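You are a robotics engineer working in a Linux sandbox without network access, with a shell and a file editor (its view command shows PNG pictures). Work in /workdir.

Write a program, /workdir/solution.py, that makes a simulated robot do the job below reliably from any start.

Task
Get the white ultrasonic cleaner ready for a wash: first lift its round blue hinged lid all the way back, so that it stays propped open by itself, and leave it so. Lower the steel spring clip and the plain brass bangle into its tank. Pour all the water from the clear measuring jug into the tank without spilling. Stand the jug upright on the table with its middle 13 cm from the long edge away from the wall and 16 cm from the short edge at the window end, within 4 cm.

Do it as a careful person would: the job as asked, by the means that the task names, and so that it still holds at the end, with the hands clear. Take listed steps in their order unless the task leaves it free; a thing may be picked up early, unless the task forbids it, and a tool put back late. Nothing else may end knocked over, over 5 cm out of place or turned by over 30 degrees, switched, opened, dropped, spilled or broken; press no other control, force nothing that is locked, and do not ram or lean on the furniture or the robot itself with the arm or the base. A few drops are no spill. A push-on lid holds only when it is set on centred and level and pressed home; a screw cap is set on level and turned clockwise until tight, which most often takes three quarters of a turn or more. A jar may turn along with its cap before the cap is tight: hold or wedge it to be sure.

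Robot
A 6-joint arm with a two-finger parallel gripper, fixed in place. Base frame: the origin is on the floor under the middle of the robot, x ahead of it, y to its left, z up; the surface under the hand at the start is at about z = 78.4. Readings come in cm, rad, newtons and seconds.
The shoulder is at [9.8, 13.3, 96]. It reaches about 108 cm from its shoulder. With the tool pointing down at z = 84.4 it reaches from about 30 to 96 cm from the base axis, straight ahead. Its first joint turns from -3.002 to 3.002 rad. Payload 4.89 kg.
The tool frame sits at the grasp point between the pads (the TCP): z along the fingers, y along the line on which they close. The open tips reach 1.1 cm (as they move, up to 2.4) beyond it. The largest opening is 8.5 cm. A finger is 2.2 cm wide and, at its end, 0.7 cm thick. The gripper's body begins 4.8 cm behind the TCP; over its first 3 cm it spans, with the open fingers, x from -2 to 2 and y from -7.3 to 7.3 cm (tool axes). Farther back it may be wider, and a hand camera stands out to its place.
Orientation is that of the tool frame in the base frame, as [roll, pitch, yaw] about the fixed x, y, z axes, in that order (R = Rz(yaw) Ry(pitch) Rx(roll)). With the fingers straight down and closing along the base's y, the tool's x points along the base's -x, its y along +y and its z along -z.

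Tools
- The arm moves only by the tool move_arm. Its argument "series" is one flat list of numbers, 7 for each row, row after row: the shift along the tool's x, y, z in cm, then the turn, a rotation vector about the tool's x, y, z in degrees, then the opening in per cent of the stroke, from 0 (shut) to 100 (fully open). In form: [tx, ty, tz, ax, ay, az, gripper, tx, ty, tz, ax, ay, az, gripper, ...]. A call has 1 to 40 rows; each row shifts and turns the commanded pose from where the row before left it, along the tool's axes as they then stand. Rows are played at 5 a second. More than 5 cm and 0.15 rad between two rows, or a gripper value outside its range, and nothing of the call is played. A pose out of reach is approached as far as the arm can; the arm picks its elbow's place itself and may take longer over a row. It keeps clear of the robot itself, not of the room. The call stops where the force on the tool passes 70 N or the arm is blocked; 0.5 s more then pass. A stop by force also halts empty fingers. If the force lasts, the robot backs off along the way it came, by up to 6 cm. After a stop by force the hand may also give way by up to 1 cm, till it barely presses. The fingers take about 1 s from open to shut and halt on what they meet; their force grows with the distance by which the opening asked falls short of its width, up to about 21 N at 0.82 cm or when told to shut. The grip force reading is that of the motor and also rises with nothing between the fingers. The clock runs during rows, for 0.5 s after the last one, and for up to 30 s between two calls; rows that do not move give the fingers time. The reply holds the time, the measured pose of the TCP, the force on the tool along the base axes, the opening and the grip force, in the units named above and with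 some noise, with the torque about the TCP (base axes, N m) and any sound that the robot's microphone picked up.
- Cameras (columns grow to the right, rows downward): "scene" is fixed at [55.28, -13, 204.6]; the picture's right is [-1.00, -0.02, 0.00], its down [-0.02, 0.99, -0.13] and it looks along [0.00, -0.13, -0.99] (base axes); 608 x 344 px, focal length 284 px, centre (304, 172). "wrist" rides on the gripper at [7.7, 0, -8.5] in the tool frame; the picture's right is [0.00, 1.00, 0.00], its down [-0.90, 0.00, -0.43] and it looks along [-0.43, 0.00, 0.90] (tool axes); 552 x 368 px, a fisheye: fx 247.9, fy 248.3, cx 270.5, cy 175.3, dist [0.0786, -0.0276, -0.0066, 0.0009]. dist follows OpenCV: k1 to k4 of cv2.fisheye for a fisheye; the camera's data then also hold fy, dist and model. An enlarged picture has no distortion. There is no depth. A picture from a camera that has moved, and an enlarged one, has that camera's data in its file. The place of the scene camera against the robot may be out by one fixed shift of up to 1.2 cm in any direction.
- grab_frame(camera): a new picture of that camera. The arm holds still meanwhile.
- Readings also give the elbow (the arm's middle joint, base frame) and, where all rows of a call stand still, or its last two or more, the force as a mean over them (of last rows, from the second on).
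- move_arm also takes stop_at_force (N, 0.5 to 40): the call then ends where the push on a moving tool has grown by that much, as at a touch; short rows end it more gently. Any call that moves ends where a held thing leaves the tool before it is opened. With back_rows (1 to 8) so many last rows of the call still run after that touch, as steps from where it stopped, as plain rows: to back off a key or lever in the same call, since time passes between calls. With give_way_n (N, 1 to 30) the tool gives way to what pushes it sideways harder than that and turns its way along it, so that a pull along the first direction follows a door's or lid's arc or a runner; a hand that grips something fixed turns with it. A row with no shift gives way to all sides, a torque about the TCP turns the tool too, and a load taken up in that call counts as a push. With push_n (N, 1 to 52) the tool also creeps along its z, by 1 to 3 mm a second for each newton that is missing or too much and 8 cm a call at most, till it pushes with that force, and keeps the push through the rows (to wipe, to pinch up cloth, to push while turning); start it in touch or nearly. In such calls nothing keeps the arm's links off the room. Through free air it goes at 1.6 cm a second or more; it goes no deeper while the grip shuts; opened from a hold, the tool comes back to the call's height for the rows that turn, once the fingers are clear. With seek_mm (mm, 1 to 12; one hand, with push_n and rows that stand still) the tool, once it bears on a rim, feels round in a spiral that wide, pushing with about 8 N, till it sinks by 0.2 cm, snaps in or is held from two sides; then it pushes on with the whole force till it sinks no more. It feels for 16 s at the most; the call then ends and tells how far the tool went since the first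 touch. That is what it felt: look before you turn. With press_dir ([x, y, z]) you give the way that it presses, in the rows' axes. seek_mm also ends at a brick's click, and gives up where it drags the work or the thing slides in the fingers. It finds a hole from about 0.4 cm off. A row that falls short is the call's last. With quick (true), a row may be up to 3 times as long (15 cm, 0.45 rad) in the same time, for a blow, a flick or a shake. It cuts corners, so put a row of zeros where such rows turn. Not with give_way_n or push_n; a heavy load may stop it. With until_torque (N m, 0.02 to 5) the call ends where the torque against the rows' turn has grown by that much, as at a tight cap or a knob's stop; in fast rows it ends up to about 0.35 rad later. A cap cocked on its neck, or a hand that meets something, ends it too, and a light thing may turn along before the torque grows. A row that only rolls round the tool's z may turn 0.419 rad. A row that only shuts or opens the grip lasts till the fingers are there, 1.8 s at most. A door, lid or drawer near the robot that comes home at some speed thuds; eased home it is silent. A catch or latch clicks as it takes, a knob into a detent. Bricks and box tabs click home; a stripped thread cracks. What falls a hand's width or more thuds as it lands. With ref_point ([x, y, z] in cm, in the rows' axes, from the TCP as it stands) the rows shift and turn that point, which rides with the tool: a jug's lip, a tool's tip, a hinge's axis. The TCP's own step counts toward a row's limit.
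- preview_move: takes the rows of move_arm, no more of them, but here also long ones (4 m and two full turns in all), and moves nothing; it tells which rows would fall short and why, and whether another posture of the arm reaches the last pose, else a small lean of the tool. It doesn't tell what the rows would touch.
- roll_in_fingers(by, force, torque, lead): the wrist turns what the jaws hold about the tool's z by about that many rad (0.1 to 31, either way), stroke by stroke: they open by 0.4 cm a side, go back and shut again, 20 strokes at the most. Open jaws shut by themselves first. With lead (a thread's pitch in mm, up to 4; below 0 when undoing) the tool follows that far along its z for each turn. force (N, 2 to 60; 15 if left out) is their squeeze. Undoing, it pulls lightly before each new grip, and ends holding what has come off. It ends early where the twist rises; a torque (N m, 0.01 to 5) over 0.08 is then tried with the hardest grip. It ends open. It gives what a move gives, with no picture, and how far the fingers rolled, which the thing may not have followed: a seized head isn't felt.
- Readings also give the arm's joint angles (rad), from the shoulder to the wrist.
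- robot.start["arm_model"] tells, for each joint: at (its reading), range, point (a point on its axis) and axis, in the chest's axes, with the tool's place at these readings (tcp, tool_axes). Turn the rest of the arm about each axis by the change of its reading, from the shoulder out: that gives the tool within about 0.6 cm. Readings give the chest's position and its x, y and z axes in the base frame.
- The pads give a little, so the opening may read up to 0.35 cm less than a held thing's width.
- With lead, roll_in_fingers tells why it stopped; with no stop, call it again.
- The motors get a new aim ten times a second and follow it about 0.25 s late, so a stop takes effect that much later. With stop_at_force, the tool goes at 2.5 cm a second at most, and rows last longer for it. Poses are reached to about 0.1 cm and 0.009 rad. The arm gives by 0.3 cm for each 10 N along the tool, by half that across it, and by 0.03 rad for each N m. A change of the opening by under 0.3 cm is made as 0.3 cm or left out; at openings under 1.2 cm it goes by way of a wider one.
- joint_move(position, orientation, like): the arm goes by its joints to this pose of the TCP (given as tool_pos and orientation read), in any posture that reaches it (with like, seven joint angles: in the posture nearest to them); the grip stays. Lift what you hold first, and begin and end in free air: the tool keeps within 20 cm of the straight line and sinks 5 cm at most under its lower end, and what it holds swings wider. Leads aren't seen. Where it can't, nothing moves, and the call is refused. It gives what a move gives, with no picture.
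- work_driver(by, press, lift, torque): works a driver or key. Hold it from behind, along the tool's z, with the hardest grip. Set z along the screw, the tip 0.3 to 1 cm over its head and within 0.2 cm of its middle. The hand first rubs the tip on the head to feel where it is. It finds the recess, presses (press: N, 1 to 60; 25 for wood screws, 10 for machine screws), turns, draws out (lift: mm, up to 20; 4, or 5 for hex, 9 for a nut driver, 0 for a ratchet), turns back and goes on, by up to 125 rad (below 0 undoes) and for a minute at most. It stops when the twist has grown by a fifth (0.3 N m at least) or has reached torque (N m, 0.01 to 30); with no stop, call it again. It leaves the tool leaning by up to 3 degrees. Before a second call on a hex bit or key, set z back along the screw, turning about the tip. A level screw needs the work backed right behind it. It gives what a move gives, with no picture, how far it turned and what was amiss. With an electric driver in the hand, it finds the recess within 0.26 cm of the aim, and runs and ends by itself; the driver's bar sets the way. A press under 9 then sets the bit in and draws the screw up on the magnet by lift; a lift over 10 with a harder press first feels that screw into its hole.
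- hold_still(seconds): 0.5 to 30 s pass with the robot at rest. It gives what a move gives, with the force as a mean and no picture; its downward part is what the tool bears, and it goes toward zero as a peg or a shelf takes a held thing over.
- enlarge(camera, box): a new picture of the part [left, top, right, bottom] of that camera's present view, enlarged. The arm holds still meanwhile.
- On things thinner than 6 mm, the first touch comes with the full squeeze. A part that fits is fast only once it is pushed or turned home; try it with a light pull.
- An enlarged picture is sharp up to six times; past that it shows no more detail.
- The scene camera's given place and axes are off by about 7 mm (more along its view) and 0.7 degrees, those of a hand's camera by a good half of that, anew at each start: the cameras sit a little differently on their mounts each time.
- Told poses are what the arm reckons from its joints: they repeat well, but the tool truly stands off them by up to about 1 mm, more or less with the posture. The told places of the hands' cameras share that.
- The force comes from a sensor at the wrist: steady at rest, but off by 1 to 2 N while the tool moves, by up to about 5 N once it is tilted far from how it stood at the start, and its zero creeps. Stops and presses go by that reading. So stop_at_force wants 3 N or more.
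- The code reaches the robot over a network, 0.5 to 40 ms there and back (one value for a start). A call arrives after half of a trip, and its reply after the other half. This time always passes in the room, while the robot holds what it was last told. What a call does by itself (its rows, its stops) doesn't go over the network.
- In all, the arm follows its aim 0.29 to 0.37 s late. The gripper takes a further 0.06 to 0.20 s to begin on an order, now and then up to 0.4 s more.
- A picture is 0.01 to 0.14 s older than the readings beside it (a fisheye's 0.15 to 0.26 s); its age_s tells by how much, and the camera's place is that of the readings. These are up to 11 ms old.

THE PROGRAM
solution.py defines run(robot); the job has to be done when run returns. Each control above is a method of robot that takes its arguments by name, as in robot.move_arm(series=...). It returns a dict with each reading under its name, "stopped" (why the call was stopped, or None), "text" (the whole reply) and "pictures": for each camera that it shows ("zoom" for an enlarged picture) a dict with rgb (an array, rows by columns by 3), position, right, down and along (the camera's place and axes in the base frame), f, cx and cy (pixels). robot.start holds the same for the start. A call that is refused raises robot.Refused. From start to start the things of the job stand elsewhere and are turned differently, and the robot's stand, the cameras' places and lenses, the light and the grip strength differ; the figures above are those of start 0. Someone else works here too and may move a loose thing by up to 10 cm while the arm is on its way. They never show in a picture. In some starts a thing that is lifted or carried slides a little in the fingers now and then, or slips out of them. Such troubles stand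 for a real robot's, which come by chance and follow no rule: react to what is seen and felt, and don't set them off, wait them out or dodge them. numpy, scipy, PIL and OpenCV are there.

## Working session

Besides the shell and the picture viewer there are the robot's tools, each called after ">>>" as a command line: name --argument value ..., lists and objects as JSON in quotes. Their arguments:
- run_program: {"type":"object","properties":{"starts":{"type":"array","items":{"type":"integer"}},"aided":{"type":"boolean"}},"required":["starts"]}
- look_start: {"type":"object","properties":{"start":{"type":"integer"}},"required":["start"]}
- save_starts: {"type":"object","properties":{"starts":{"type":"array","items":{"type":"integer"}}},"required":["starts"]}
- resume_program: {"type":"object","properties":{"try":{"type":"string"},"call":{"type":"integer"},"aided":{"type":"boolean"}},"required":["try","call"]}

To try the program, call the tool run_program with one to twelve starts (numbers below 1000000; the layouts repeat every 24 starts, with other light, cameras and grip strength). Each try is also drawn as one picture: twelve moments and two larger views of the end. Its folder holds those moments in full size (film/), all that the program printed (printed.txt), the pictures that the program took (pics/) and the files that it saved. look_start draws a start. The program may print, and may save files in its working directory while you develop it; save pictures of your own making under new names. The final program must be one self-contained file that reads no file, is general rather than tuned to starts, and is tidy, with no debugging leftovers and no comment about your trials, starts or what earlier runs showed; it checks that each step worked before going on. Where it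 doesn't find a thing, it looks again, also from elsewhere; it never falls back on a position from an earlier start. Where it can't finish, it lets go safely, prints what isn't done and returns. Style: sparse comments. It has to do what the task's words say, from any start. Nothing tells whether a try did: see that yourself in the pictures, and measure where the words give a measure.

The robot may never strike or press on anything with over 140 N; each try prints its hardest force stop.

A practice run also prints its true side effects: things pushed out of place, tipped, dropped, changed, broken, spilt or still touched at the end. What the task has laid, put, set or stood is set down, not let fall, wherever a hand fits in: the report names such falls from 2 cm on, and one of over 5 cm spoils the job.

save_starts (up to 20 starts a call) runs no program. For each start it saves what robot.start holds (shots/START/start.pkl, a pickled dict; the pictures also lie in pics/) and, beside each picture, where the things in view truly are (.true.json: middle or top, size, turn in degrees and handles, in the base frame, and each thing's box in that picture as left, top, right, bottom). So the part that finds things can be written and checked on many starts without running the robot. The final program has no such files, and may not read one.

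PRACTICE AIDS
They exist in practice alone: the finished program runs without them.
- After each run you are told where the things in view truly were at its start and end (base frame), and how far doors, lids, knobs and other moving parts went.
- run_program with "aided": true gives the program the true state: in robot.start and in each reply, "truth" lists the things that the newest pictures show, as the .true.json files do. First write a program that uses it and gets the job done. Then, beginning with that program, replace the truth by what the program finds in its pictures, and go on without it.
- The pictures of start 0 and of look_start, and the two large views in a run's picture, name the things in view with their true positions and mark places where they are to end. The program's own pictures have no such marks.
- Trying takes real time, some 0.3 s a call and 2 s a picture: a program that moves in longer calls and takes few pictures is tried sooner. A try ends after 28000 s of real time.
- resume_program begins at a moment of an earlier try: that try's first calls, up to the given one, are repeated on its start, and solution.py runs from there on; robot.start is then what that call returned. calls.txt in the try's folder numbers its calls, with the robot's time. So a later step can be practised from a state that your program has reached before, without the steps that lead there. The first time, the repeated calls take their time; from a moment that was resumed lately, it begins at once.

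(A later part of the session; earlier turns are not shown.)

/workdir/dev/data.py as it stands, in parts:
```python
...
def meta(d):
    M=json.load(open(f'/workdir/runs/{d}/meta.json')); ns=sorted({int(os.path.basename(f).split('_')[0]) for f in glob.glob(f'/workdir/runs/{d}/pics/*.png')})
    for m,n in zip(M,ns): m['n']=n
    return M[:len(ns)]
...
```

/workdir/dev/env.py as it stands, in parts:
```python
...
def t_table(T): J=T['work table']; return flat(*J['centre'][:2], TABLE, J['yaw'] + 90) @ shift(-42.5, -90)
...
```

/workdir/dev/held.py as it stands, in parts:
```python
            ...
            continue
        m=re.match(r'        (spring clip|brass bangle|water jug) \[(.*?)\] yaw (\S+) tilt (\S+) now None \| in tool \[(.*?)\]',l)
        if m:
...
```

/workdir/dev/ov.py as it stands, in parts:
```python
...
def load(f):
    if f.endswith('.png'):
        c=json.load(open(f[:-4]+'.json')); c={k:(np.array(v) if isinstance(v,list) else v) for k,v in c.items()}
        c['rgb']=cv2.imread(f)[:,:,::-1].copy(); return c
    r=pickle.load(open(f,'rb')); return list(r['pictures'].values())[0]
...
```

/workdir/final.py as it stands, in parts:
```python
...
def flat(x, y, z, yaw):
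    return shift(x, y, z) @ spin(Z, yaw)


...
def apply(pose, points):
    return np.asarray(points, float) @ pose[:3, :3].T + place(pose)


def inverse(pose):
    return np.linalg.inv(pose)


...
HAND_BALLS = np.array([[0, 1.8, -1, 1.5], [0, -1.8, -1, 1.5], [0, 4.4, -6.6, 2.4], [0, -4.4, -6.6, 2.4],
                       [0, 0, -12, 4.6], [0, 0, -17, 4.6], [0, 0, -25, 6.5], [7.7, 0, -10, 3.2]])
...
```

>>> resume_program --try "runs/023_start24" --call 235 --aided true

```text
start 24: the program ran to its end; ended at 413 s after 3 calls; force stops 0; side effects: jug tipped; picture: runs/024_start24/film.png
truly, at the start (base frame, cm): lid of the ultrasonic cleaner middle [62.9, -24.0, 89.0], turned to -0.0 degrees (shut 0.0, open 102.0); ultrasonic cleaner middle [61.6, -24.0, 83.3], turned -90.0 degrees; brass bangle middle [39.5, -21.9, 78.4], turned 150.0 degrees; water jug middle [70.5, -45.7, 85.2], turned -63.0 degrees; work table middle [62.5, 25.0, 39.0], turned -90.0 degrees
truly, at the end (base frame, cm): lid of the ultrasonic cleaner middle [72.7, -24.1, 97.2], turned to 102.0 degrees (shut 0.0, open 102.0); ultrasonic cleaner middle [61.6, -24.0, 83.3], turned -90.0 degrees; water jug middle [23.5, -57.7, 84.8], turned 132.0 degrees; work table middle [62.5, 25.0, 39.0], turned -90.0 degrees; lid middle [51.5, -48.5, 87.4], turned -90.0 degrees; lid middle [51.5, -39.0, 87.4], turned -90.0 degrees; jar of turquoise glass beads middle [51.5, -48.5, 82.9], turned -90.0 degrees; weighing cup middle [51.5, -58.0, 81.8], turned -90.0 degrees; jar of wooden beads middle [51.5, -39.0, 82.9], turned -90.0 degrees
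truly, parts that move: lid of the ultrasonic cleaner turns from 0 (shut) to 102 (open) degrees: -0 at the start, -0 to 102 on the way, 102 at the end; start key of the ultrasonic cleaner slides from 0 (shut) to 2 (open) mm: -0 at the start, -0 to -0 on the way, -0 at the end; start key of the UV lamp slides from 0 (shut) to 2 (open) mm: -0 at the start, -0 to -0 on the way, -0 at the end; tray of the UV lamp slides from 0 (shut) to 92 (open) mm: 0 at the start, 0 to 0 on the way, 0 at the end; lever of the embossing press turns from 0 (shut) to 76 (open) degrees: -0 at the start, -0 to -0 on the way, -0 at the end; jaw of the spring clip turns from 0 (shut) to 32 (open) degrees: -0 at the start, -0 to -0 on the way, -0 at the end
 408.8 103.04 [2.25 5.31 4.5 ] 4 0.52 28.6 [-0.1, 1.2, -2.3] None
 410.3 101.88 [2.23 5.32 4.55] 4 0.52 29.0 [-0.7, 0.7, -1.1] None
 411.8 100.65 [2.21 5.32 4.53] 4 0.52 29.1 [-0.6, 0.8, -2.0] None
 413.1 99.49 [-4.04 -4.87 16.21] 85 0.0 19.1 [-0.8, 0.9, -0.3] stopped in row 4: the held thing left the tool; th
```

View /workdir/pics/a.png

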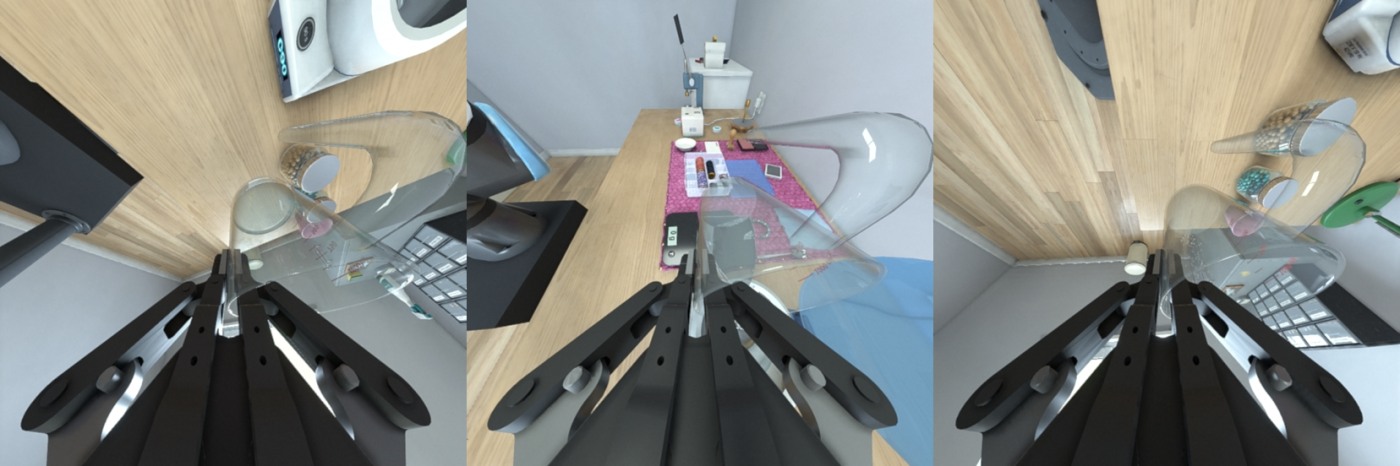

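```bash
cd /workdir && for r in 023_start24 023_start27 023_start28; do grep -A3 "lower_in:bangle.*\(stopped\|op [12]\.[5-9]\|op 2\.0\)" runs/$r/log.txt | grep -v "^--" | sed 's/  */ /g;s/now None//;s/stopped: .*/STOP/' | cut -c1-110 | head -9; echo; done
cat > dev/near.py <<'EOF'
exec(open('/workdir/dev/env.py').read())
skip=('work table','brass bangle','spring clip','ultrasonic cleaner','water jug')
for f in sorted(sum((glob.glob(f'/workdir/runs/{p}/paths.json') for p in sys.argv[1:]),[])):
    d=f.split('/')[-2]; T=meta(d)[-1]['truth']; P=json.load(open(f)); best={}
    F=t_table(T); um=(0,'')
    for p in P:
        poses=np.array(p['path']); C=np.concatenate([apply(q,HAND_BALLS[:,:3]) for q in poses]); R=np.tile(HAND_BALLS[:,3],len(poses))
        L=apply(inverse(F),C); um=max(um,(float((L[:,0]+R).max()),p['tag']))
        for k,t in T.items():
            if k in skip or not t.get('size') or t['foot_top_z'][1]<83: continue
            l=np.abs(apply(inverse(flat(*t['centre'],t['yaw']+(90 if k=='desk lamp' else 0))),C))
            size=np.array(t['size']); size=size[[1,0,2]] if k=='desk lamp' and 0 else size
            g=float((np.linalg.norm(np.maximum(l-size/2,0),axis=1)-R).min())
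            if g<best.get(k,(99,))[0]: best[k]=(g,p['tag'])
    print(d,'umax %.0f %s'%um,[(k[:14],round(g,1),tag) for k,(g,tag) in sorted(best.items(),key=lambda x:x[1][0])[:3]])
EOF
sed -i "s/+(90 if k=='desk lamp' else 0)//" dev/near.py; python - <<'EOF'
exec(open('/workdir/dev/env.py').read())
T=meta('023_start24')[-1]['truth']; print(T['desk lamp'], T['work table']['yaw'])
EOF
python dev/near.py '02[013]_*'
```

```text
 [132 move_arm:lower_in:bangle t234.3 [63.43, -25.86, 86.69] op 1.08] STOP
 brass bangle [63.5, -23.1, 85.8] yaw -122.0 tilt 10  | in tool [-0.1 2.9 0.4]
 [133 move_arm:lower_in:bangle t235.1 [63.41, -25.87, 86.81] op 1.08]
 brass bangle [63.5, -23.1, 85.9] yaw -122.0 tilt 10  | in tool [-0.1 2.9 0.4]
 [134 move_arm:lower_in:bangle t236.4 [63.42, -25.88, 86.85] op 2.00]
 spring clip [62.3, -23.4, 82.8] yaw -68.0 tilt 1  | in tool [1.2 3.1 3.5]
 brass bangle [63.8, -23.7, 83.6] yaw -128.0 tilt 12  | in tool [-0.4 2.7 2.8]
 [135 move_arm:lower_in:bangle t237.9 [63.37, -25.79, 95.03] op 2.00]
 =lower_in @put_in:bangle True

 [132 move_arm:lower_in:bangle t238.4 [70.18, 33.57, 86.08] op 1.00] STOP
 spring clip [68.0, 35.2, 82.8] yaw -32.0 tilt 1  | in tool [0.4 3.2 2.8]
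 brass bangle [68.3, 35.5, 84.7] yaw -67.0 tilt 8  | in tool [-0. 2.9 0.9]
 [133 move_arm:lower_in:bangle t239.3 [70.18, 33.56, 86.24] op 1.00]
 [134 move_arm:lower_in:bangle t240.6 [70.19, 33.56, 86.26] op 1.92]
 spring clip [67.8, 35.5, 82.8] yaw -32.0 tilt 1  | in tool [0.3 3.6 2.9]
 brass bangle [68.5, 35.5, 83.7] yaw -72.0 tilt 13  | in tool [-0.2 3. 2.1]
 [135 move_arm:lower_in:bangle t242.1 [70.05, 33.63, 94.99] op 1.92]
 lid of the ult [75.5, 41.6, 97.2] yaw None tilt None now 102.0 | in tool [-9.5 1.4 -2.4]

 [132 move_arm:lower_in:bangle t234.4 [63.48, -25.96, 86.63] op 1.07] STOP
 brass bangle [63.5, -23.3, 85.0] yaw 95.0 tilt 10  | in tool [-0. 2.9 1.1]
 [133 move_arm:lower_in:bangle t235.3 [63.49, -25.96, 86.74] op 1.07]
 brass bangle [63.5, -23.3, 85.1] yaw 95.0 tilt 10  | in tool [-0. 2.9 1.1]
 [134 move_arm:lower_in:bangle t236.4 [63.49, -25.97, 86.75] op 2.00]
 spring clip [62.9, -23.2, 82.8] yaw -76.0 tilt 1  | in tool [0.6 3.4 3.4]
 brass bangle [63.7, -23.5, 83.6] yaw 94.0 tilt 14  | in tool [-0.2 3. 2.7]
 [135 move_arm:lower_in:bangle t237.9 [63.43, -25.88, 95.02] op 2.00]
 spring clip [62.9, -23.2, 82.8] yaw -75.0 tilt 1  | in tool [ 0.5 4.7 11.6]

{'name': 'desk lamp', 'centre': [93.5, -47.1, 100.8], 'size': [17.0, 37.4, 45.6], 'yaw': 180.0, 'tilt': 0, 'foot_top_z': [78.0, 123.6], 'c0': [93.5, -47.1, 100.8]} -90.0
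020_start8 umax 64 take:clip [('lid', 5.7, 'steer_jug'), ('jar of turquoi', 6.1, 'steer_jug'), ('desk lamp', 6.8, 'take_jug')]
020_start9 umax 64 take:clip [('lid', 3.1, 'steer_jug'), ('jar of turquoi', 3.4, 'steer_jug'), ('jar of wooden ', 4.2, 'steer_jug')]
021_start15 umax 64 take:clip [('lid', 3.4, 'take_jug'), ('jar of turquoi', 3.6, 'take_jug'), ('jar of wooden ', 4.9, 'take_jug')]
021_start17 umax 64 lower_in:clip [('lid', 4.6, 'steer_jug'), ('jar of turquoi', 4.9, 'steer_jug'), ('jar of wooden ', 5.9, 'steer_jug')]
021_start22 umax 64 take:clip [('lid', 3.2, 'steer_jug'), ('jar of turquoi', 3.5, 'steer_jug'), ('jar of wooden ', 4.5, 'steer_jug')]
021_start8 umax 64 take:clip [('lid', 2.9, 'steer_jug'), ('jar of turquoi', 3.2, 'steer_jug'), ('jar of wooden ', 4.2, 'steer_jug')]
023_start24 umax 64 take:clip [('jar of turquoi', 2.6, 'steer_jug'), ('lid', 3.4, 'steer_jug'), ('jar of wooden ', 3.5, 'steer_jug')]
023_start25 umax 64 take:clip [('jar of turquoi', 5.3, 'take_jug'), ('lid', 5.5, 'take_jug'), ('weighing cup', 6.8, 'take_jug')]
023_start26 umax 64 take:clip [('jar of wooden ', 4.1, 'take:bangle'), ('desk lamp', 4.1, 'steer_jug'), ('lid', 5.7, 'steer_jug')]
023_start27 umax 64 take:clip [('jar of turquoi', 6.0, 'take_jug'), ('lid', 6.2, 'steer_jug'), ('jar of wooden ', 6.2, 'take_jug')]
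023_start28 umax 64 take:clip [('jar of turquoi', 5.4, 'take_jug'), ('lid', 5.4, 'take_jug'), ('weighing cup', 5.9, 'take_jug')]
023_start29 umax 64 take:clip [('lid', 5.1, 'steer_jug'), ('jar of turquoi', 5.3, 'steer_jug'), ('jar of wooden ', 6.2, 'steer_jug')]
```

```bash
cd /workdir; ls; cat build.sh; wc -l src/*; cat src/e_task.py
```

```text
__pycache__
build.sh
dev
final.py
pics
runs
shots
solution.py
src
start0
summ.py
#!/bin/sh
cd /workdir && cat src/a_geo.py src/b_view.py src/c_see.py src/d_hand.py src/e_task.py > final.py && cat final.py ${1:+src/$1.py} > solution.py && python -m py_compile solution.py && wc -l solution.py
  154 src/a_geo.py
  242 src/aided_task.py
  235 src/b_view.py
  199 src/c_see.py
  144 src/d_hand.py
  520 src/e_task.py
   81 src/spy.py
 1575 total


# ---------------------------------------------------------------- how things are held

# jaws: the opening for taking it, in per cent; width: what the jaws read on it;
# in_tank: the TCP's x and y for setting it in, and the lean that keeps the knuckles off the rim.
Piece = namedtuple("Piece", "name sightings outline spread grasps jaws width in_tank")


def clip_grasps(clip, cleaner):
    clip = flat(*place(clip), yaw_of(clip))
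    return [clip @ downward(1.6, 0, FINGERTIP, yaw) for yaw in (180, 0)]


def bangle_grasps(bangle, cleaner):
    bangle = flat(*place(bangle), yaw_of(cleaner))
    return [bangle @ spin(Z, angle) @ downward(BANGLE_RADIUS, 0, FINGERTIP, -90)
            for angle in (180, -150, -120, -90, -60, -30, 0, 150, 30)]


SPRING_CLIP = Piece("clip", clip_shapes, CLIP, [0.4, 0.4, 0.4, 0, 0, 3], clip_grasps, 55, (1.5, 2.7), (1.6, 0.2, 0))
BANGLE = Piece("bangle", brass_rings, bangle_outline, [0.4, 0.4, 0.4, 1, 1, 0], bangle_grasps, 35, (0.5, 1.5), (0.4, -1.9, 10))

JUG_BALLS = np.array([[0, 0, 5.6, 5.6], [0, 0, 11, 6.3], [-8.5, 0, 11, 2.5], [-8.5, 0, 7, 2.5], [6, 0, 13.5, 1.5]])
JUG_MIDDLE = np.array([-0.7, 0.0, JUG_HEIGHT / 2])
JUG_LIFT = 13.5


def tab_grasp(cleaner, angle):
    """The tool on the lid's tab; the tab rolls between the pads, so the tool turns less than the lid."""
    pinch = apply(cleaner @ hinged(angle), [-8.95, 0, 11.05])
    return downward(*pinch, yaw_of(cleaner) + 180) @ spin(Y, angle / 4 - 40) @ shift(0.4, 0, -1.9)


def rim_grasp(angle, lean, side, depth=2.8):
    """The tool astride the jug's wall, in the jug's frame."""
    wall = spin(Z, angle) @ shift(JUG_RIM - 0.06 * depth, 0, JUG_HEIGHT - depth) @ spin(Y, 3.5)
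    return wall @ spin(X, lean) @ downward(0, 0, 0, 90 * side)


def pouring(cleaner, heading, tilt):
    """The jug at this tilt; its lip comes down over the tank as its foot swings up."""
    back = np.interp(tilt, [0, 55], [5.0, 2.0])
    height = np.interp(tilt, [0, 30, 55, 75], [JUG_HEIGHT + JUG_LIFT, 22.5, 16.7, 13.5])
    lip = cleaner @ shift(-0.7) @ spin(Z, heading) @ shift(-back, 0, height)
    return lip @ spin(Y, tilt) @ shift(-JUG_LIP, 0, -JUG_HEIGHT)


def upright_path(stops, swing):
    """Upright poses through the stops, which turn by the swing once they are under way."""
    points = [place(stops[0])]
    for stop in stops[1:]:
        count = int(np.ceil(max(np.linalg.norm(place(stop) - points[-1]) / 3.0, 1)))
        points += list(np.linspace(points[-1], place(stop), count + 1)[1:])
    covered = np.r_[0, np.cumsum(np.linalg.norm(np.diff(points, axis=0)[:, :2], axis=1))]
    parts = np.interp(covered, [min(10.0, covered[-1] / 3), covered[-1] + 1e-9], [0, 1])
    return [flat(*point, yaw_of(stops[0]) + swing * part) for point, part in zip(points, parts)]


# ---------------------------------------------------------------- the job

class Job:
    def __init__(self, robot):
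        self.hand = Hand(robot)
        self.first_views = [View(robot.start["pictures"]["scene"]), self.hand.fisheye]
        self.cleaner = self.contents = self.table = self.jug = None
        self.swing = 0.0
        self.survey, self.jug_views = [], []
        self.held_jug = None

    # ---- finding things

    def find_cleaner(self):
        hand, views = self.hand, self.first_views
        for side in (0, -40, 40, None):
            for disc in blue_discs(views, shift(50, 0, TABLE), 70, 0.4):
                if self.measure_cleaner(disc):
                    return
            if side is not None and hand.face(apply(spin(Z, side), [55, 0, TABLE]), 55, side + 180, -10):
                views = [hand.glance()]
        raise Failed("the cleaner's blue lid was not found")

    def measure_cleaner(self, near):
        """Takes the shut lid's place from several sides, which also shows how the camera sits."""
        hand = self.hand
        hand.set_grip(100)
        views = hand.look_from([(40, 0, 0)], apply(near, [0, 0, LID_HEIGHT]), 14)
        cleaner, quality = spot_lid(views[0], near) if views else (None, 0)
        if quality < 0.55:
            return False
        sides = [(25, -80, 0), (27, 0, 15), (25, 80, 0), (32, 80, -15), (25, -160, 0)]
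        views += hand.look_from(sides, apply(cleaner, [0, 0, LID_HEIGHT]), 12.5)
        cleaner, correction, quality = calibrate(views, cleaner)
        if quality < 0.72 or len(views) < 4:
            return False
        hand.correction = correction
        self.note_cleaner(cleaner, 0)
        return True

    def note_cleaner(self, cleaner, swing):
        self.cleaner, self.swing = cleaner, swing
        self.hand.obstacles = [(cleaner, LID_RADIUS, LID_HEIGHT), (cleaner @ shift(-7), 6.0, 6.0),
                               (cleaner @ hinged(swing) @ shift(-0.5, 0, LID_HEIGHT - 0.6), 8.2, 1.0)]

    def find_table(self):
        """The cleaner has its back to the wall; the window end is on the right of one who faces it."""
        aim, views = self.cleaner @ shift(-30, -30), []
        for turns in ((-40, 0, 40), (-20, 20, 60), (-55, 10, 30), (-30, -10, 50)):
            for turn, distance, lean in zip(turns, (52, 44, 56), (5, 15, 0)):
                if self.hand.face(apply(aim, [6, 4, 0]), distance, yaw_of(aim) + 90 + turn, lean):
                    views.append(self.hand.glance())
            corner, quality = spot_corner(views, self.cleaner) if len(views) > 2 else (aim, 0)
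            if quality > 0.55 and apart(corner, aim) < 1:
                self.table = corner
                return
            aim = corner if quality > 0.4 else aim @ shift(-7, -7)
        raise Failed("the table's corner was not found")

    def look_over_table(self, start):
        self.hand.set_grip(100)
        self.survey = []
        for along in np.arange(start, 125, 29):
            if self.hand.face(apply(self.table, [32, along, 0]), 47, yaw_of(self.table) + 90, -12):
                self.survey += self.hand.look_wide()

    def search(self, name, sightings, locate, near=None):
        """Looks for a thing where it was last seen, then wherever the table shows its like."""
        found = None if near is None else locate(near)
        for start in (None if near is None and self.survey else 4, 18, -4):
            if found is not None:
                break
            if start is not None:
                self.look_over_table(start)
            hits = [hit for view in self.survey for hit in sightings(view, ground_seen(view), 30)]
            tried = []
            for score, pose in sorted(hits, key=lambda hit: -hit[0]):
                depth, along, _ = place(inverse(self.table) @ pose)
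                likely = score > 0.4 and 0 < depth < WORK_DEPTH and along > 0 and apart(pose, self.cleaner) > 9
                if likely and found is None and len(tried) < 3 and all(apart(pose, other) > 5 for other in tried):
                    tried.append(pose)
                    found = locate(pose)
        if found is None:
            raise Failed(f"the {name} was not found")
        return found

    def locate_piece(self, piece, near):
        self.hand.set_grip(100)
        views = self.hand.look_from([(34, -35, -5), (34, 35, -5)], place(near), 14)
        hits = [piece.sightings(view, flat(*place(near)[:2], TABLE + 0.3, 0), 18, 0.1)[0] for view in views]
        if len(hits) < 2 or min(score for score, _ in hits) < 0.5:
            return None
        middle = meeting([place(view.pose) for view in views], [place(pose) for _, pose in hits])
        pose, quality = settle(views, piece.outline, flat(*middle, yaw_of(hits[0][1])), piece.spread)
        return at_height(pose, max(pose[2, 3], TABLE)) if quality > 0.45 and -1 < pose[2, 3] - TABLE < 13 else None

    def locate_jug(self, near):
        self.hand.set_grip(100)
        for _ in range(2):
            views = self.hand.look_from([(36, 0, -10), (36, -45, 10), (36, 45, 10)], apply(near, [0, 0, 9]), 14)
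            if len(views) < 2:
                return None
            jug, quality = spot_jug(views, near)
            if quality > 0.5 and apart(jug, near) < 6:
                self.jug_views = views
                return jug
            near = jug
        return None

    def find_jug(self):
        self.jug = self.search("jug", lambda view, *area: jug_shapes([view], *area), self.locate_jug, self.jug)

    def check_tank(self, view):
        """Follows the open cleaner if it has been shifted; tells whether the view shows its tank."""
        cleaner, quality = spot_tank(view, self.cleaner)
        if quality > 0.55 and apart(cleaner, self.cleaner) > (0 if quality > 0.8 else 1):
            self.note_cleaner(cleaner, self.swing)
        return quality > 0.55

    # ---- the lid

    def lid_is_open(self):
        hand, middle = self.hand, apply(self.cleaner, [2, 0, 15])
        hand.set_grip(100)
        for distance, lean in ((36, 15), (42, 8)):
            if hand.face(middle, distance, yaw_of(self.cleaner) + 180, lean):
                view = hand.look(middle, 15)
                if self.check_tank(view):
                    swing, clearness = lid_swing(view, self.cleaner)
                    if swing > LID_SWING - 9 and clearness > 0.35:
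                        return True
        return False

    def open_lid(self):
        hand = self.hand
        for _ in range(4):
            grasp = tab_grasp(self.cleaner, 0)
            hand.set_grip(55)
            if hand.travel(grasp @ shift(z=-6)) and self.lid_in_place() and not hand.feel(grasp, 5):
                if 2.7 < hand.set_grip(0) < 3.6:
                    hand.follow([tab_grasp(self.cleaner, angle) for angle in [*range(3, 97, 3), 98, 99.5, 101, LID_SWING]])
                    self.note_cleaner(self.cleaner, LID_SWING)
                hand.set_grip(55)
            hand.follow([hand.pose @ shift(z=-6)])
            if self.lid_is_open():
                self.contents = tank_contents(self.look_into_tank(), self.cleaner)
                return
            if not self.measure_cleaner(self.cleaner):
                break
        raise Failed("the lid does not stand open")

    def lid_in_place(self):
        view = self.hand.look(apply(self.cleaner, [-3, 0, LID_HEIGHT]), 9)
        pose, quality = settle([view], LID, self.cleaner, [0.3, 0.3, 0, 0, 0, 1])
        return quality > 0.35 and apart(pose, self.cleaner) < 1.2

    # ---- the clip and the bangle

    def put_in(self, piece):
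        lying = None
        for _ in range(6):
            lying = self.search(piece.name, piece.sightings, lambda near: self.locate_piece(piece, near), lying)
            if apart(lying, self.cleaner) < TANK_RADIUS:
                return
            if self.take(piece, lying):
                lowered = self.lower_in(piece)
                still_held = not lowered and self.hand.opening > piece.width[0]
                if still_held:
                    self.let_go()
                lying = at_height(self.hand.pose, TABLE)
                if not still_held and self.tank_holds(piece):
                    if not lowered:
                        print(f"The {piece.name} slipped from the fingers into the tank.")
                    return
        raise Failed(f"the {piece.name} could not be brought into the tank")

    def take(self, piece, lying):
        hand = self.hand
        grasp = next((pose for pose in piece.grasps(lying, self.cleaner) if hand.allows([pose, shift(z=12) @ pose])), None)
        if grasp is None:
            raise Failed(f"the {piece.name} lies out of reach")
        hand.set_grip(piece.jaws)
        if not (hand.travel(shift(z=12) @ grasp) and hand.follow([shift(z=4) @ grasp])):
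            return False
        score, seen = piece.sightings(hand.look(place(lying), 6), lying, 7, 0.08)[0]
        if score < 0.4 or apart(seen, lying) > 0.6:
            return False
        hand.follow([shift(z=1.5) @ grasp])
        hand.feel(shift(z=-1.2) @ grasp)
        if hand.pose[2, 3] < grasp[2, 3] + 0.6 and piece.width[0] < hand.set_grip(0) < piece.width[1]:
            if piece is BANGLE:
                self.deepen_grip()
            if hand.follow([shift(z=3) @ hand.pose], step=1.5) and hand.opening > piece.width[0]:
                return True
        hand.set_grip(piece.jaws)
        hand.follow([shift(z=6) @ hand.pose])
        return False

    def deepen_grip(self):
        """Slides the pinched bangle part way over the table's edge, where the fingers can reach down past it."""
        hand, pinch = self.hand, shift(z=0.15) @ self.hand.pose
        depth, along, height = place(inverse(self.table) @ pinch)
        if depth > place(inverse(self.table) @ self.cleaner)[0] - 14 or abs(height - FINGERTIP) > 0.5:
            return
        for along in np.arange(min(along, 36), 10, -4):
            edge = self.table @ downward(1.0 - BANGLE_RADIUS, along, height, 90)
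            if slack([edge]) > 0.15 and hand.allows(sweep(pinch, edge)):
                break
        else:
            return
        if hand.follow([pinch, *sweep(pinch, edge)], step=2) and hand.follow([shift(z=-0.15) @ edge]):
            hand.set_grip((hand.opening + 0.55) / 0.085)
            hand.feel(shift(z=-1.85) @ edge)
            hand.set_grip(0)

    def lower_in(self, piece):
        """Carries the held piece round the open lid and sets it on the tank's floor."""
        hand = self.hand

        def over_tank(height):
            x, y, lean = piece.in_tank
            return self.cleaner @ downward(x, y, height, 180) @ spin(X, lean)

        ahead, aside, _ = place(inverse(self.cleaner) @ hand.pose)
        stops = [self.cleaner @ downward(-1, np.clip(aside, -20, 20), 17, 180)] * bool(ahead > -1) + [over_tank(17)]
        if not all(hand.travel(stop, TABLE + 17) for stop in stops):
            return False
        if not self.check_tank(hand.look(apply(self.cleaner, [0, 0, TANK_RIM]), 10)):
            return False
        if not hand.follow([over_tank(17), over_tank(13)]):
            return False
        hand.feel(over_tank(TANK_FLOOR + FINGERTIP - 0.6))
        lowered = hand.opening > piece.width[0] and hand.pose[2, 3] < TABLE + TANK_RIM
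        if lowered:
            hand.follow([shift(z=0.15) @ hand.pose])
            hand.set_grip((hand.opening + 0.9) / 0.085)
        hand.follow([over_tank(17)], step=2.5)
        return lowered

    def look_into_tank(self):
        hand, mouth = self.hand, apply(self.cleaner, [0, 0, 8])
        hand.follow([at_height(hand.pose, max(hand.pose[2, 3], TABLE + 17))])
        hand.set_grip(100)
        for _ in range(2):
            before = self.cleaner
            if hand.face(mouth, 30, yaw_of(self.cleaner) + 180, -10):
                view = hand.look(mouth, 9)
                if self.check_tank(view) and apart(before, self.cleaner) < 1:
                    return view
            mouth = apply(self.cleaner, [0, 0, 8])
        raise Failed("the tank can't be seen")

    def tank_holds(self, piece):
        """Tells whether the piece is in the tank, be it lying flat or not."""
        view, before = self.look_into_tank(), self.contents
        self.contents = tank_contents(view, self.cleaner)
        changed = np.mean(np.linalg.norm(self.contents - before, axis=1) > 0.3)
        score, pose = piece.sightings(view, self.cleaner @ shift(z=TANK_FLOOR + 0.3), 8, 0.08)[0]
        NOTE(changed)
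        return changed > 0.02 or (score > 0.5 and apart(pose, self.cleaner) < TANK_RADIUS - 2)

    # ---- the jug

    def jug_way(self, start, goal, grasp, via=()):
        """A path for the jug, up and across to over the goal, and the joints' slack on it."""
        stops = [start, at_height(start, TABLE + JUG_LIFT), *via, at_height(goal, TABLE + JUG_LIFT)]
        swing = wrap(yaw_of(goal) - yaw_of(start))
        for way in (swing, swing - np.sign(swing) * 360):
            path = upright_path(stops, way)
            tools = [pose @ grasp for pose in path]
            room = slack(tools + [goal @ grasp])
            if room > 0 and min(self.hand.clearance(tools), self.hand.clearance(path, JUG_BALLS)) > 1:
                return path[1:], room
        return None, -1.0

    def plan_pour(self):
        """A grasp from which the jug can be poured as it stands, with the heading and the way there; or None."""
        best, plan = 0.15, None
        via = [self.cleaner @ shift(-8, np.clip(place(inverse(self.cleaner) @ self.jug)[1], -20, 20), JUG_LIFT)]
        for lean, heading in itertools.product((28, 20), (-90, -100)):
            grasp = rim_grasp(-90, lean, -1)
            path, room = self.jug_way(self.jug, pouring(self.cleaner, heading, 0), grasp, via)
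            room = min(room, 0.3, slack([pouring(self.cleaner, heading, tilt) @ grasp for tilt in range(0, 111, 10)]))
            if room > best:
                best, plan = room, (grasp, heading, path)
        return plan

    def move_jug(self, goals):
        """Stands the jug at one of the goals, by the grasp that suits the arm best."""
        best, plan = -9.0, None
        angles, leans = (-130, -110, -90, -65, 65, 90, 110, 130), (0, -15, 15, -30, 30)
        for angle, lean, side in itertools.product(angles, leans, (1, -1)):
            grasp = rim_grasp(angle, lean, side)
            if slack([self.jug @ grasp, shift(z=JUG_LIFT) @ self.jug @ grasp]) > 0:
                for rank, goal in enumerate(goals):
                    path, room = self.jug_way(self.jug, goal, grasp)
                    score = min(room, 0.4) - abs(lean) / 300 - abs(abs(angle) - 90) / 400 - rank / 20
                    if path and score > best:
                        best, plan = score, (grasp, path)
        if plan is None:
            raise Failed("the jug stands out of reach")
        if self.take_jug(plan[0]):
            self.carry_jug(plan[1])
            self.set_jug_down()

    def take_jug(self, grasp):
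        hand, pose = self.hand, self.jug @ grasp
        hand.set_grip(55)
        if not hand.travel(shift(z=7) @ pose):
            return False
        view = hand.look(apply(self.jug, JUG_MIDDLE), 13)
        seen, quality = settle([view], jug_outline, self.jug, [0.4, 0.4, 0, 0, 0, 2])
        if quality < 0.42 or apart(seen, self.jug) > 0.8:
            return False
        if not hand.feel(pose) and 0.3 < hand.set_grip(0) < 1.5:
            self.held_jug = inverse(grasp)
            if hand.follow([shift(z=2) @ pose], step=0.7) and hand.opening > 0.3:
                return True
        self.held_jug = None
        hand.set_grip(55)
        hand.follow([shift(z=8) @ pose], step=2.5)
        return False

    def watch_jug(self):
        """Sees how the jug now sits in the fingers, and gives its pose."""
        hand = self.hand
        if hand.opening < 0.2:
            self.held_jug = None
            raise Failed("the jug slipped out of the fingers")
        view = hand.look(apply(hand.pose @ self.held_jug, JUG_MIDDLE), 13)
        held, quality = track_jug(view, hand.pose, self.held_jug)
        if quality > 0.42:
            self.held_jug = held
        self.jug = hand.pose @ self.held_jug
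        return self.jug

    def steer_jug(self, poses, **pace):
        """Takes the held jug through the poses, as far as the arm can; tells whether it got to the last."""
        tools = [pose @ inverse(self.held_jug) for pose in poses]
        tools = list(itertools.takewhile(lambda tool: slack([tool]) > -0.03, tools))
        arrived = bool(tools) and self.hand.follow(tools, **pace) and len(tools) == len(poses)
        self.watch_jug()
        return arrived

    def carry_jug(self, path):
        for part in np.array_split(path, len(path) // 9 + 1):
            if not self.steer_jug(list(part), step=3.2, turn=6):
                raise Failed("the jug's way is barred")

    def set_jug_down(self):
        """Lowers the jug by feel, and lets go only where it meets the table itself."""
        hand = self.hand
        spot = flat(*place(self.jug)[:2], TABLE, yaw_of(self.jug))
        blocked = hand.feel(shift(z=3) @ spot @ inverse(self.held_jug), 6)
        if not blocked:
            self.watch_jug()
            hand.follow([shift(z=2.2) @ spot @ inverse(self.held_jug)], step=2.5, turn=3)
            blocked = not hand.feel(shift(z=-4.5) @ hand.pose, 3.5)
        if blocked:
            hand.follow([at_height(spot, TABLE + JUG_LIFT) @ inverse(self.held_jug)], step=2.5)
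            self.watch_jug()
            raise Failed("the jug found no footing")
        self.jug, self.held_jug = spot, None
        hand.set_grip(50)
        hand.follow([shift(z=8) @ hand.pose], step=2.5)

    def pour(self, heading):
        """Tips the held jug over the tank and rights it; tells whether it was tipped far enough to run dry."""
        def tipped(tilts):
            poses = [pouring(self.cleaner, heading, tilt) for tilt in tilts]
            return [pose for pose in poses if apply(pose @ inverse(self.held_jug), [0, 0, -25])[2] > TABLE + 18]

        self.check_tank(self.hand.look(apply(self.cleaner, [0, 0, TANK_RIM]), 12))
        for first, last, step in ((0, 30, 3), (30, 55, 2), (55, 72, 0.75), (72, 84, 0.75), (84, 96, 0.75), (96, 115, 2)):
            poses = tipped(np.arange(first, last + 0.1, step))
            if not (poses and self.steer_jug(poses)):
                break
        steepest = np.degrees(np.arccos(self.jug[2, 2]))
        self.hand.rest(3)
        for tilts in np.array_split(np.linspace(steepest - 3, 0, 24), 2):
            self.steer_jug([pouring(self.cleaner, heading, tilt) for tilt in tilts])
        return steepest > 100

    def jug_spot(self, along, turn=0.0):
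        """The jug at its distance from the long edge, spout toward the window."""
        return self.table @ flat(JUG_GOAL[0], along, 0, turn - 90) @ shift(*-JUG_MIDDLE[:2])

    def bring_jug_forward(self):
        start = flat(*place(self.jug)[:2], self.jug[2, 3], yaw_of(self.jug))
        for turn in (0, 30, -30, 60, -60):
            path, _ = self.jug_way(start, self.jug_spot(JUG_GOAL[1], turn), inverse(self.held_jug),
                                   [self.cleaner @ shift(-16, 6, JUG_LIFT)])
            if path:
                self.carry_jug(path)
                return self.set_jug_down()
        raise Failed("the jug can't be brought to the table's front")

    def empty_jug(self):
        self.find_jug()
        for _ in range(6):
            plan, dry = self.plan_pour(), False
            if plan is None:
                self.move_jug([self.jug_spot(JUG_GOAL[1] + 14, turn) for turn in (0, -35, 35)])
            elif self.take_jug(plan[0]):
                self.carry_jug(plan[2])
                dry = self.pour(plan[1])
                self.bring_jug_forward()
            self.find_jug()
            if dry and water_tint(self.jug_views, self.jug) < 0.14:
                return
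        raise Failed("the jug still holds water")

    def stand_jug(self):
        for tolerance in (1.8, 1.8, 2.5, 3.5):
            miss = np.linalg.norm(apply(inverse(self.table) @ self.jug, JUG_MIDDLE)[:2] - JUG_GOAL)
            if miss < tolerance:
                return
            turn = yaw_of(inverse(self.table) @ self.jug) + 90
            self.move_jug([self.jug_spot(JUG_GOAL[1], turn)])
            self.find_jug()
        raise Failed("the jug does not stand at its place")

    # ---- the end

    def check_lid(self):
        if not self.lid_is_open():
            raise Failed("the lid no longer stands open")

    def let_go(self):
        """Sets down what the fingers hold, on the free front of the table if it can, and draws back."""
        hand = self.hand
        if self.held_jug is not None:
            try:
                self.bring_jug_forward()
            except Failed:
                pass
        elif hand.grip == 0 and hand.opening > 0.3 and self.table is not None:
            hand.travel(self.table @ downward(14, 38, 8, 180), TABLE + 17)
        if hand.grip == 0 and hand.opening > 0.3:
            hand.feel(shift(z=-25) @ hand.pose)
        hand.set_grip(max(hand.grip, 45))
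        hand.follow([shift(z=8) @ hand.pose], step=2.5)


def run(robot):
    job = Job(robot)
    steps = [("opening the lid", [job.find_cleaner, job.find_table, job.open_lid]),
             ("lowering the clip into the tank", [lambda: job.put_in(SPRING_CLIP)]),
             ("lowering the bangle into the tank", [lambda: job.put_in(BANGLE)]),
             ("pouring the water", [job.empty_jug]),
             ("standing the jug at its place", [job.stand_jug]),
             ("seeing that the lid stays open", [job.check_lid])]
    for done, (_, actions) in enumerate(steps):
        try:
            for action in actions:
                action()
        except (Failed, robot.Refused) as trouble:
            job.let_go()
            print(f"Stopped: {trouble}. Not done: {', '.join(name for name, _ in steps[done:])}.")
            return
    print("Done: the lid stands open, the clip, the bangle and the water are in the tank, and the jug is at its place.")
```

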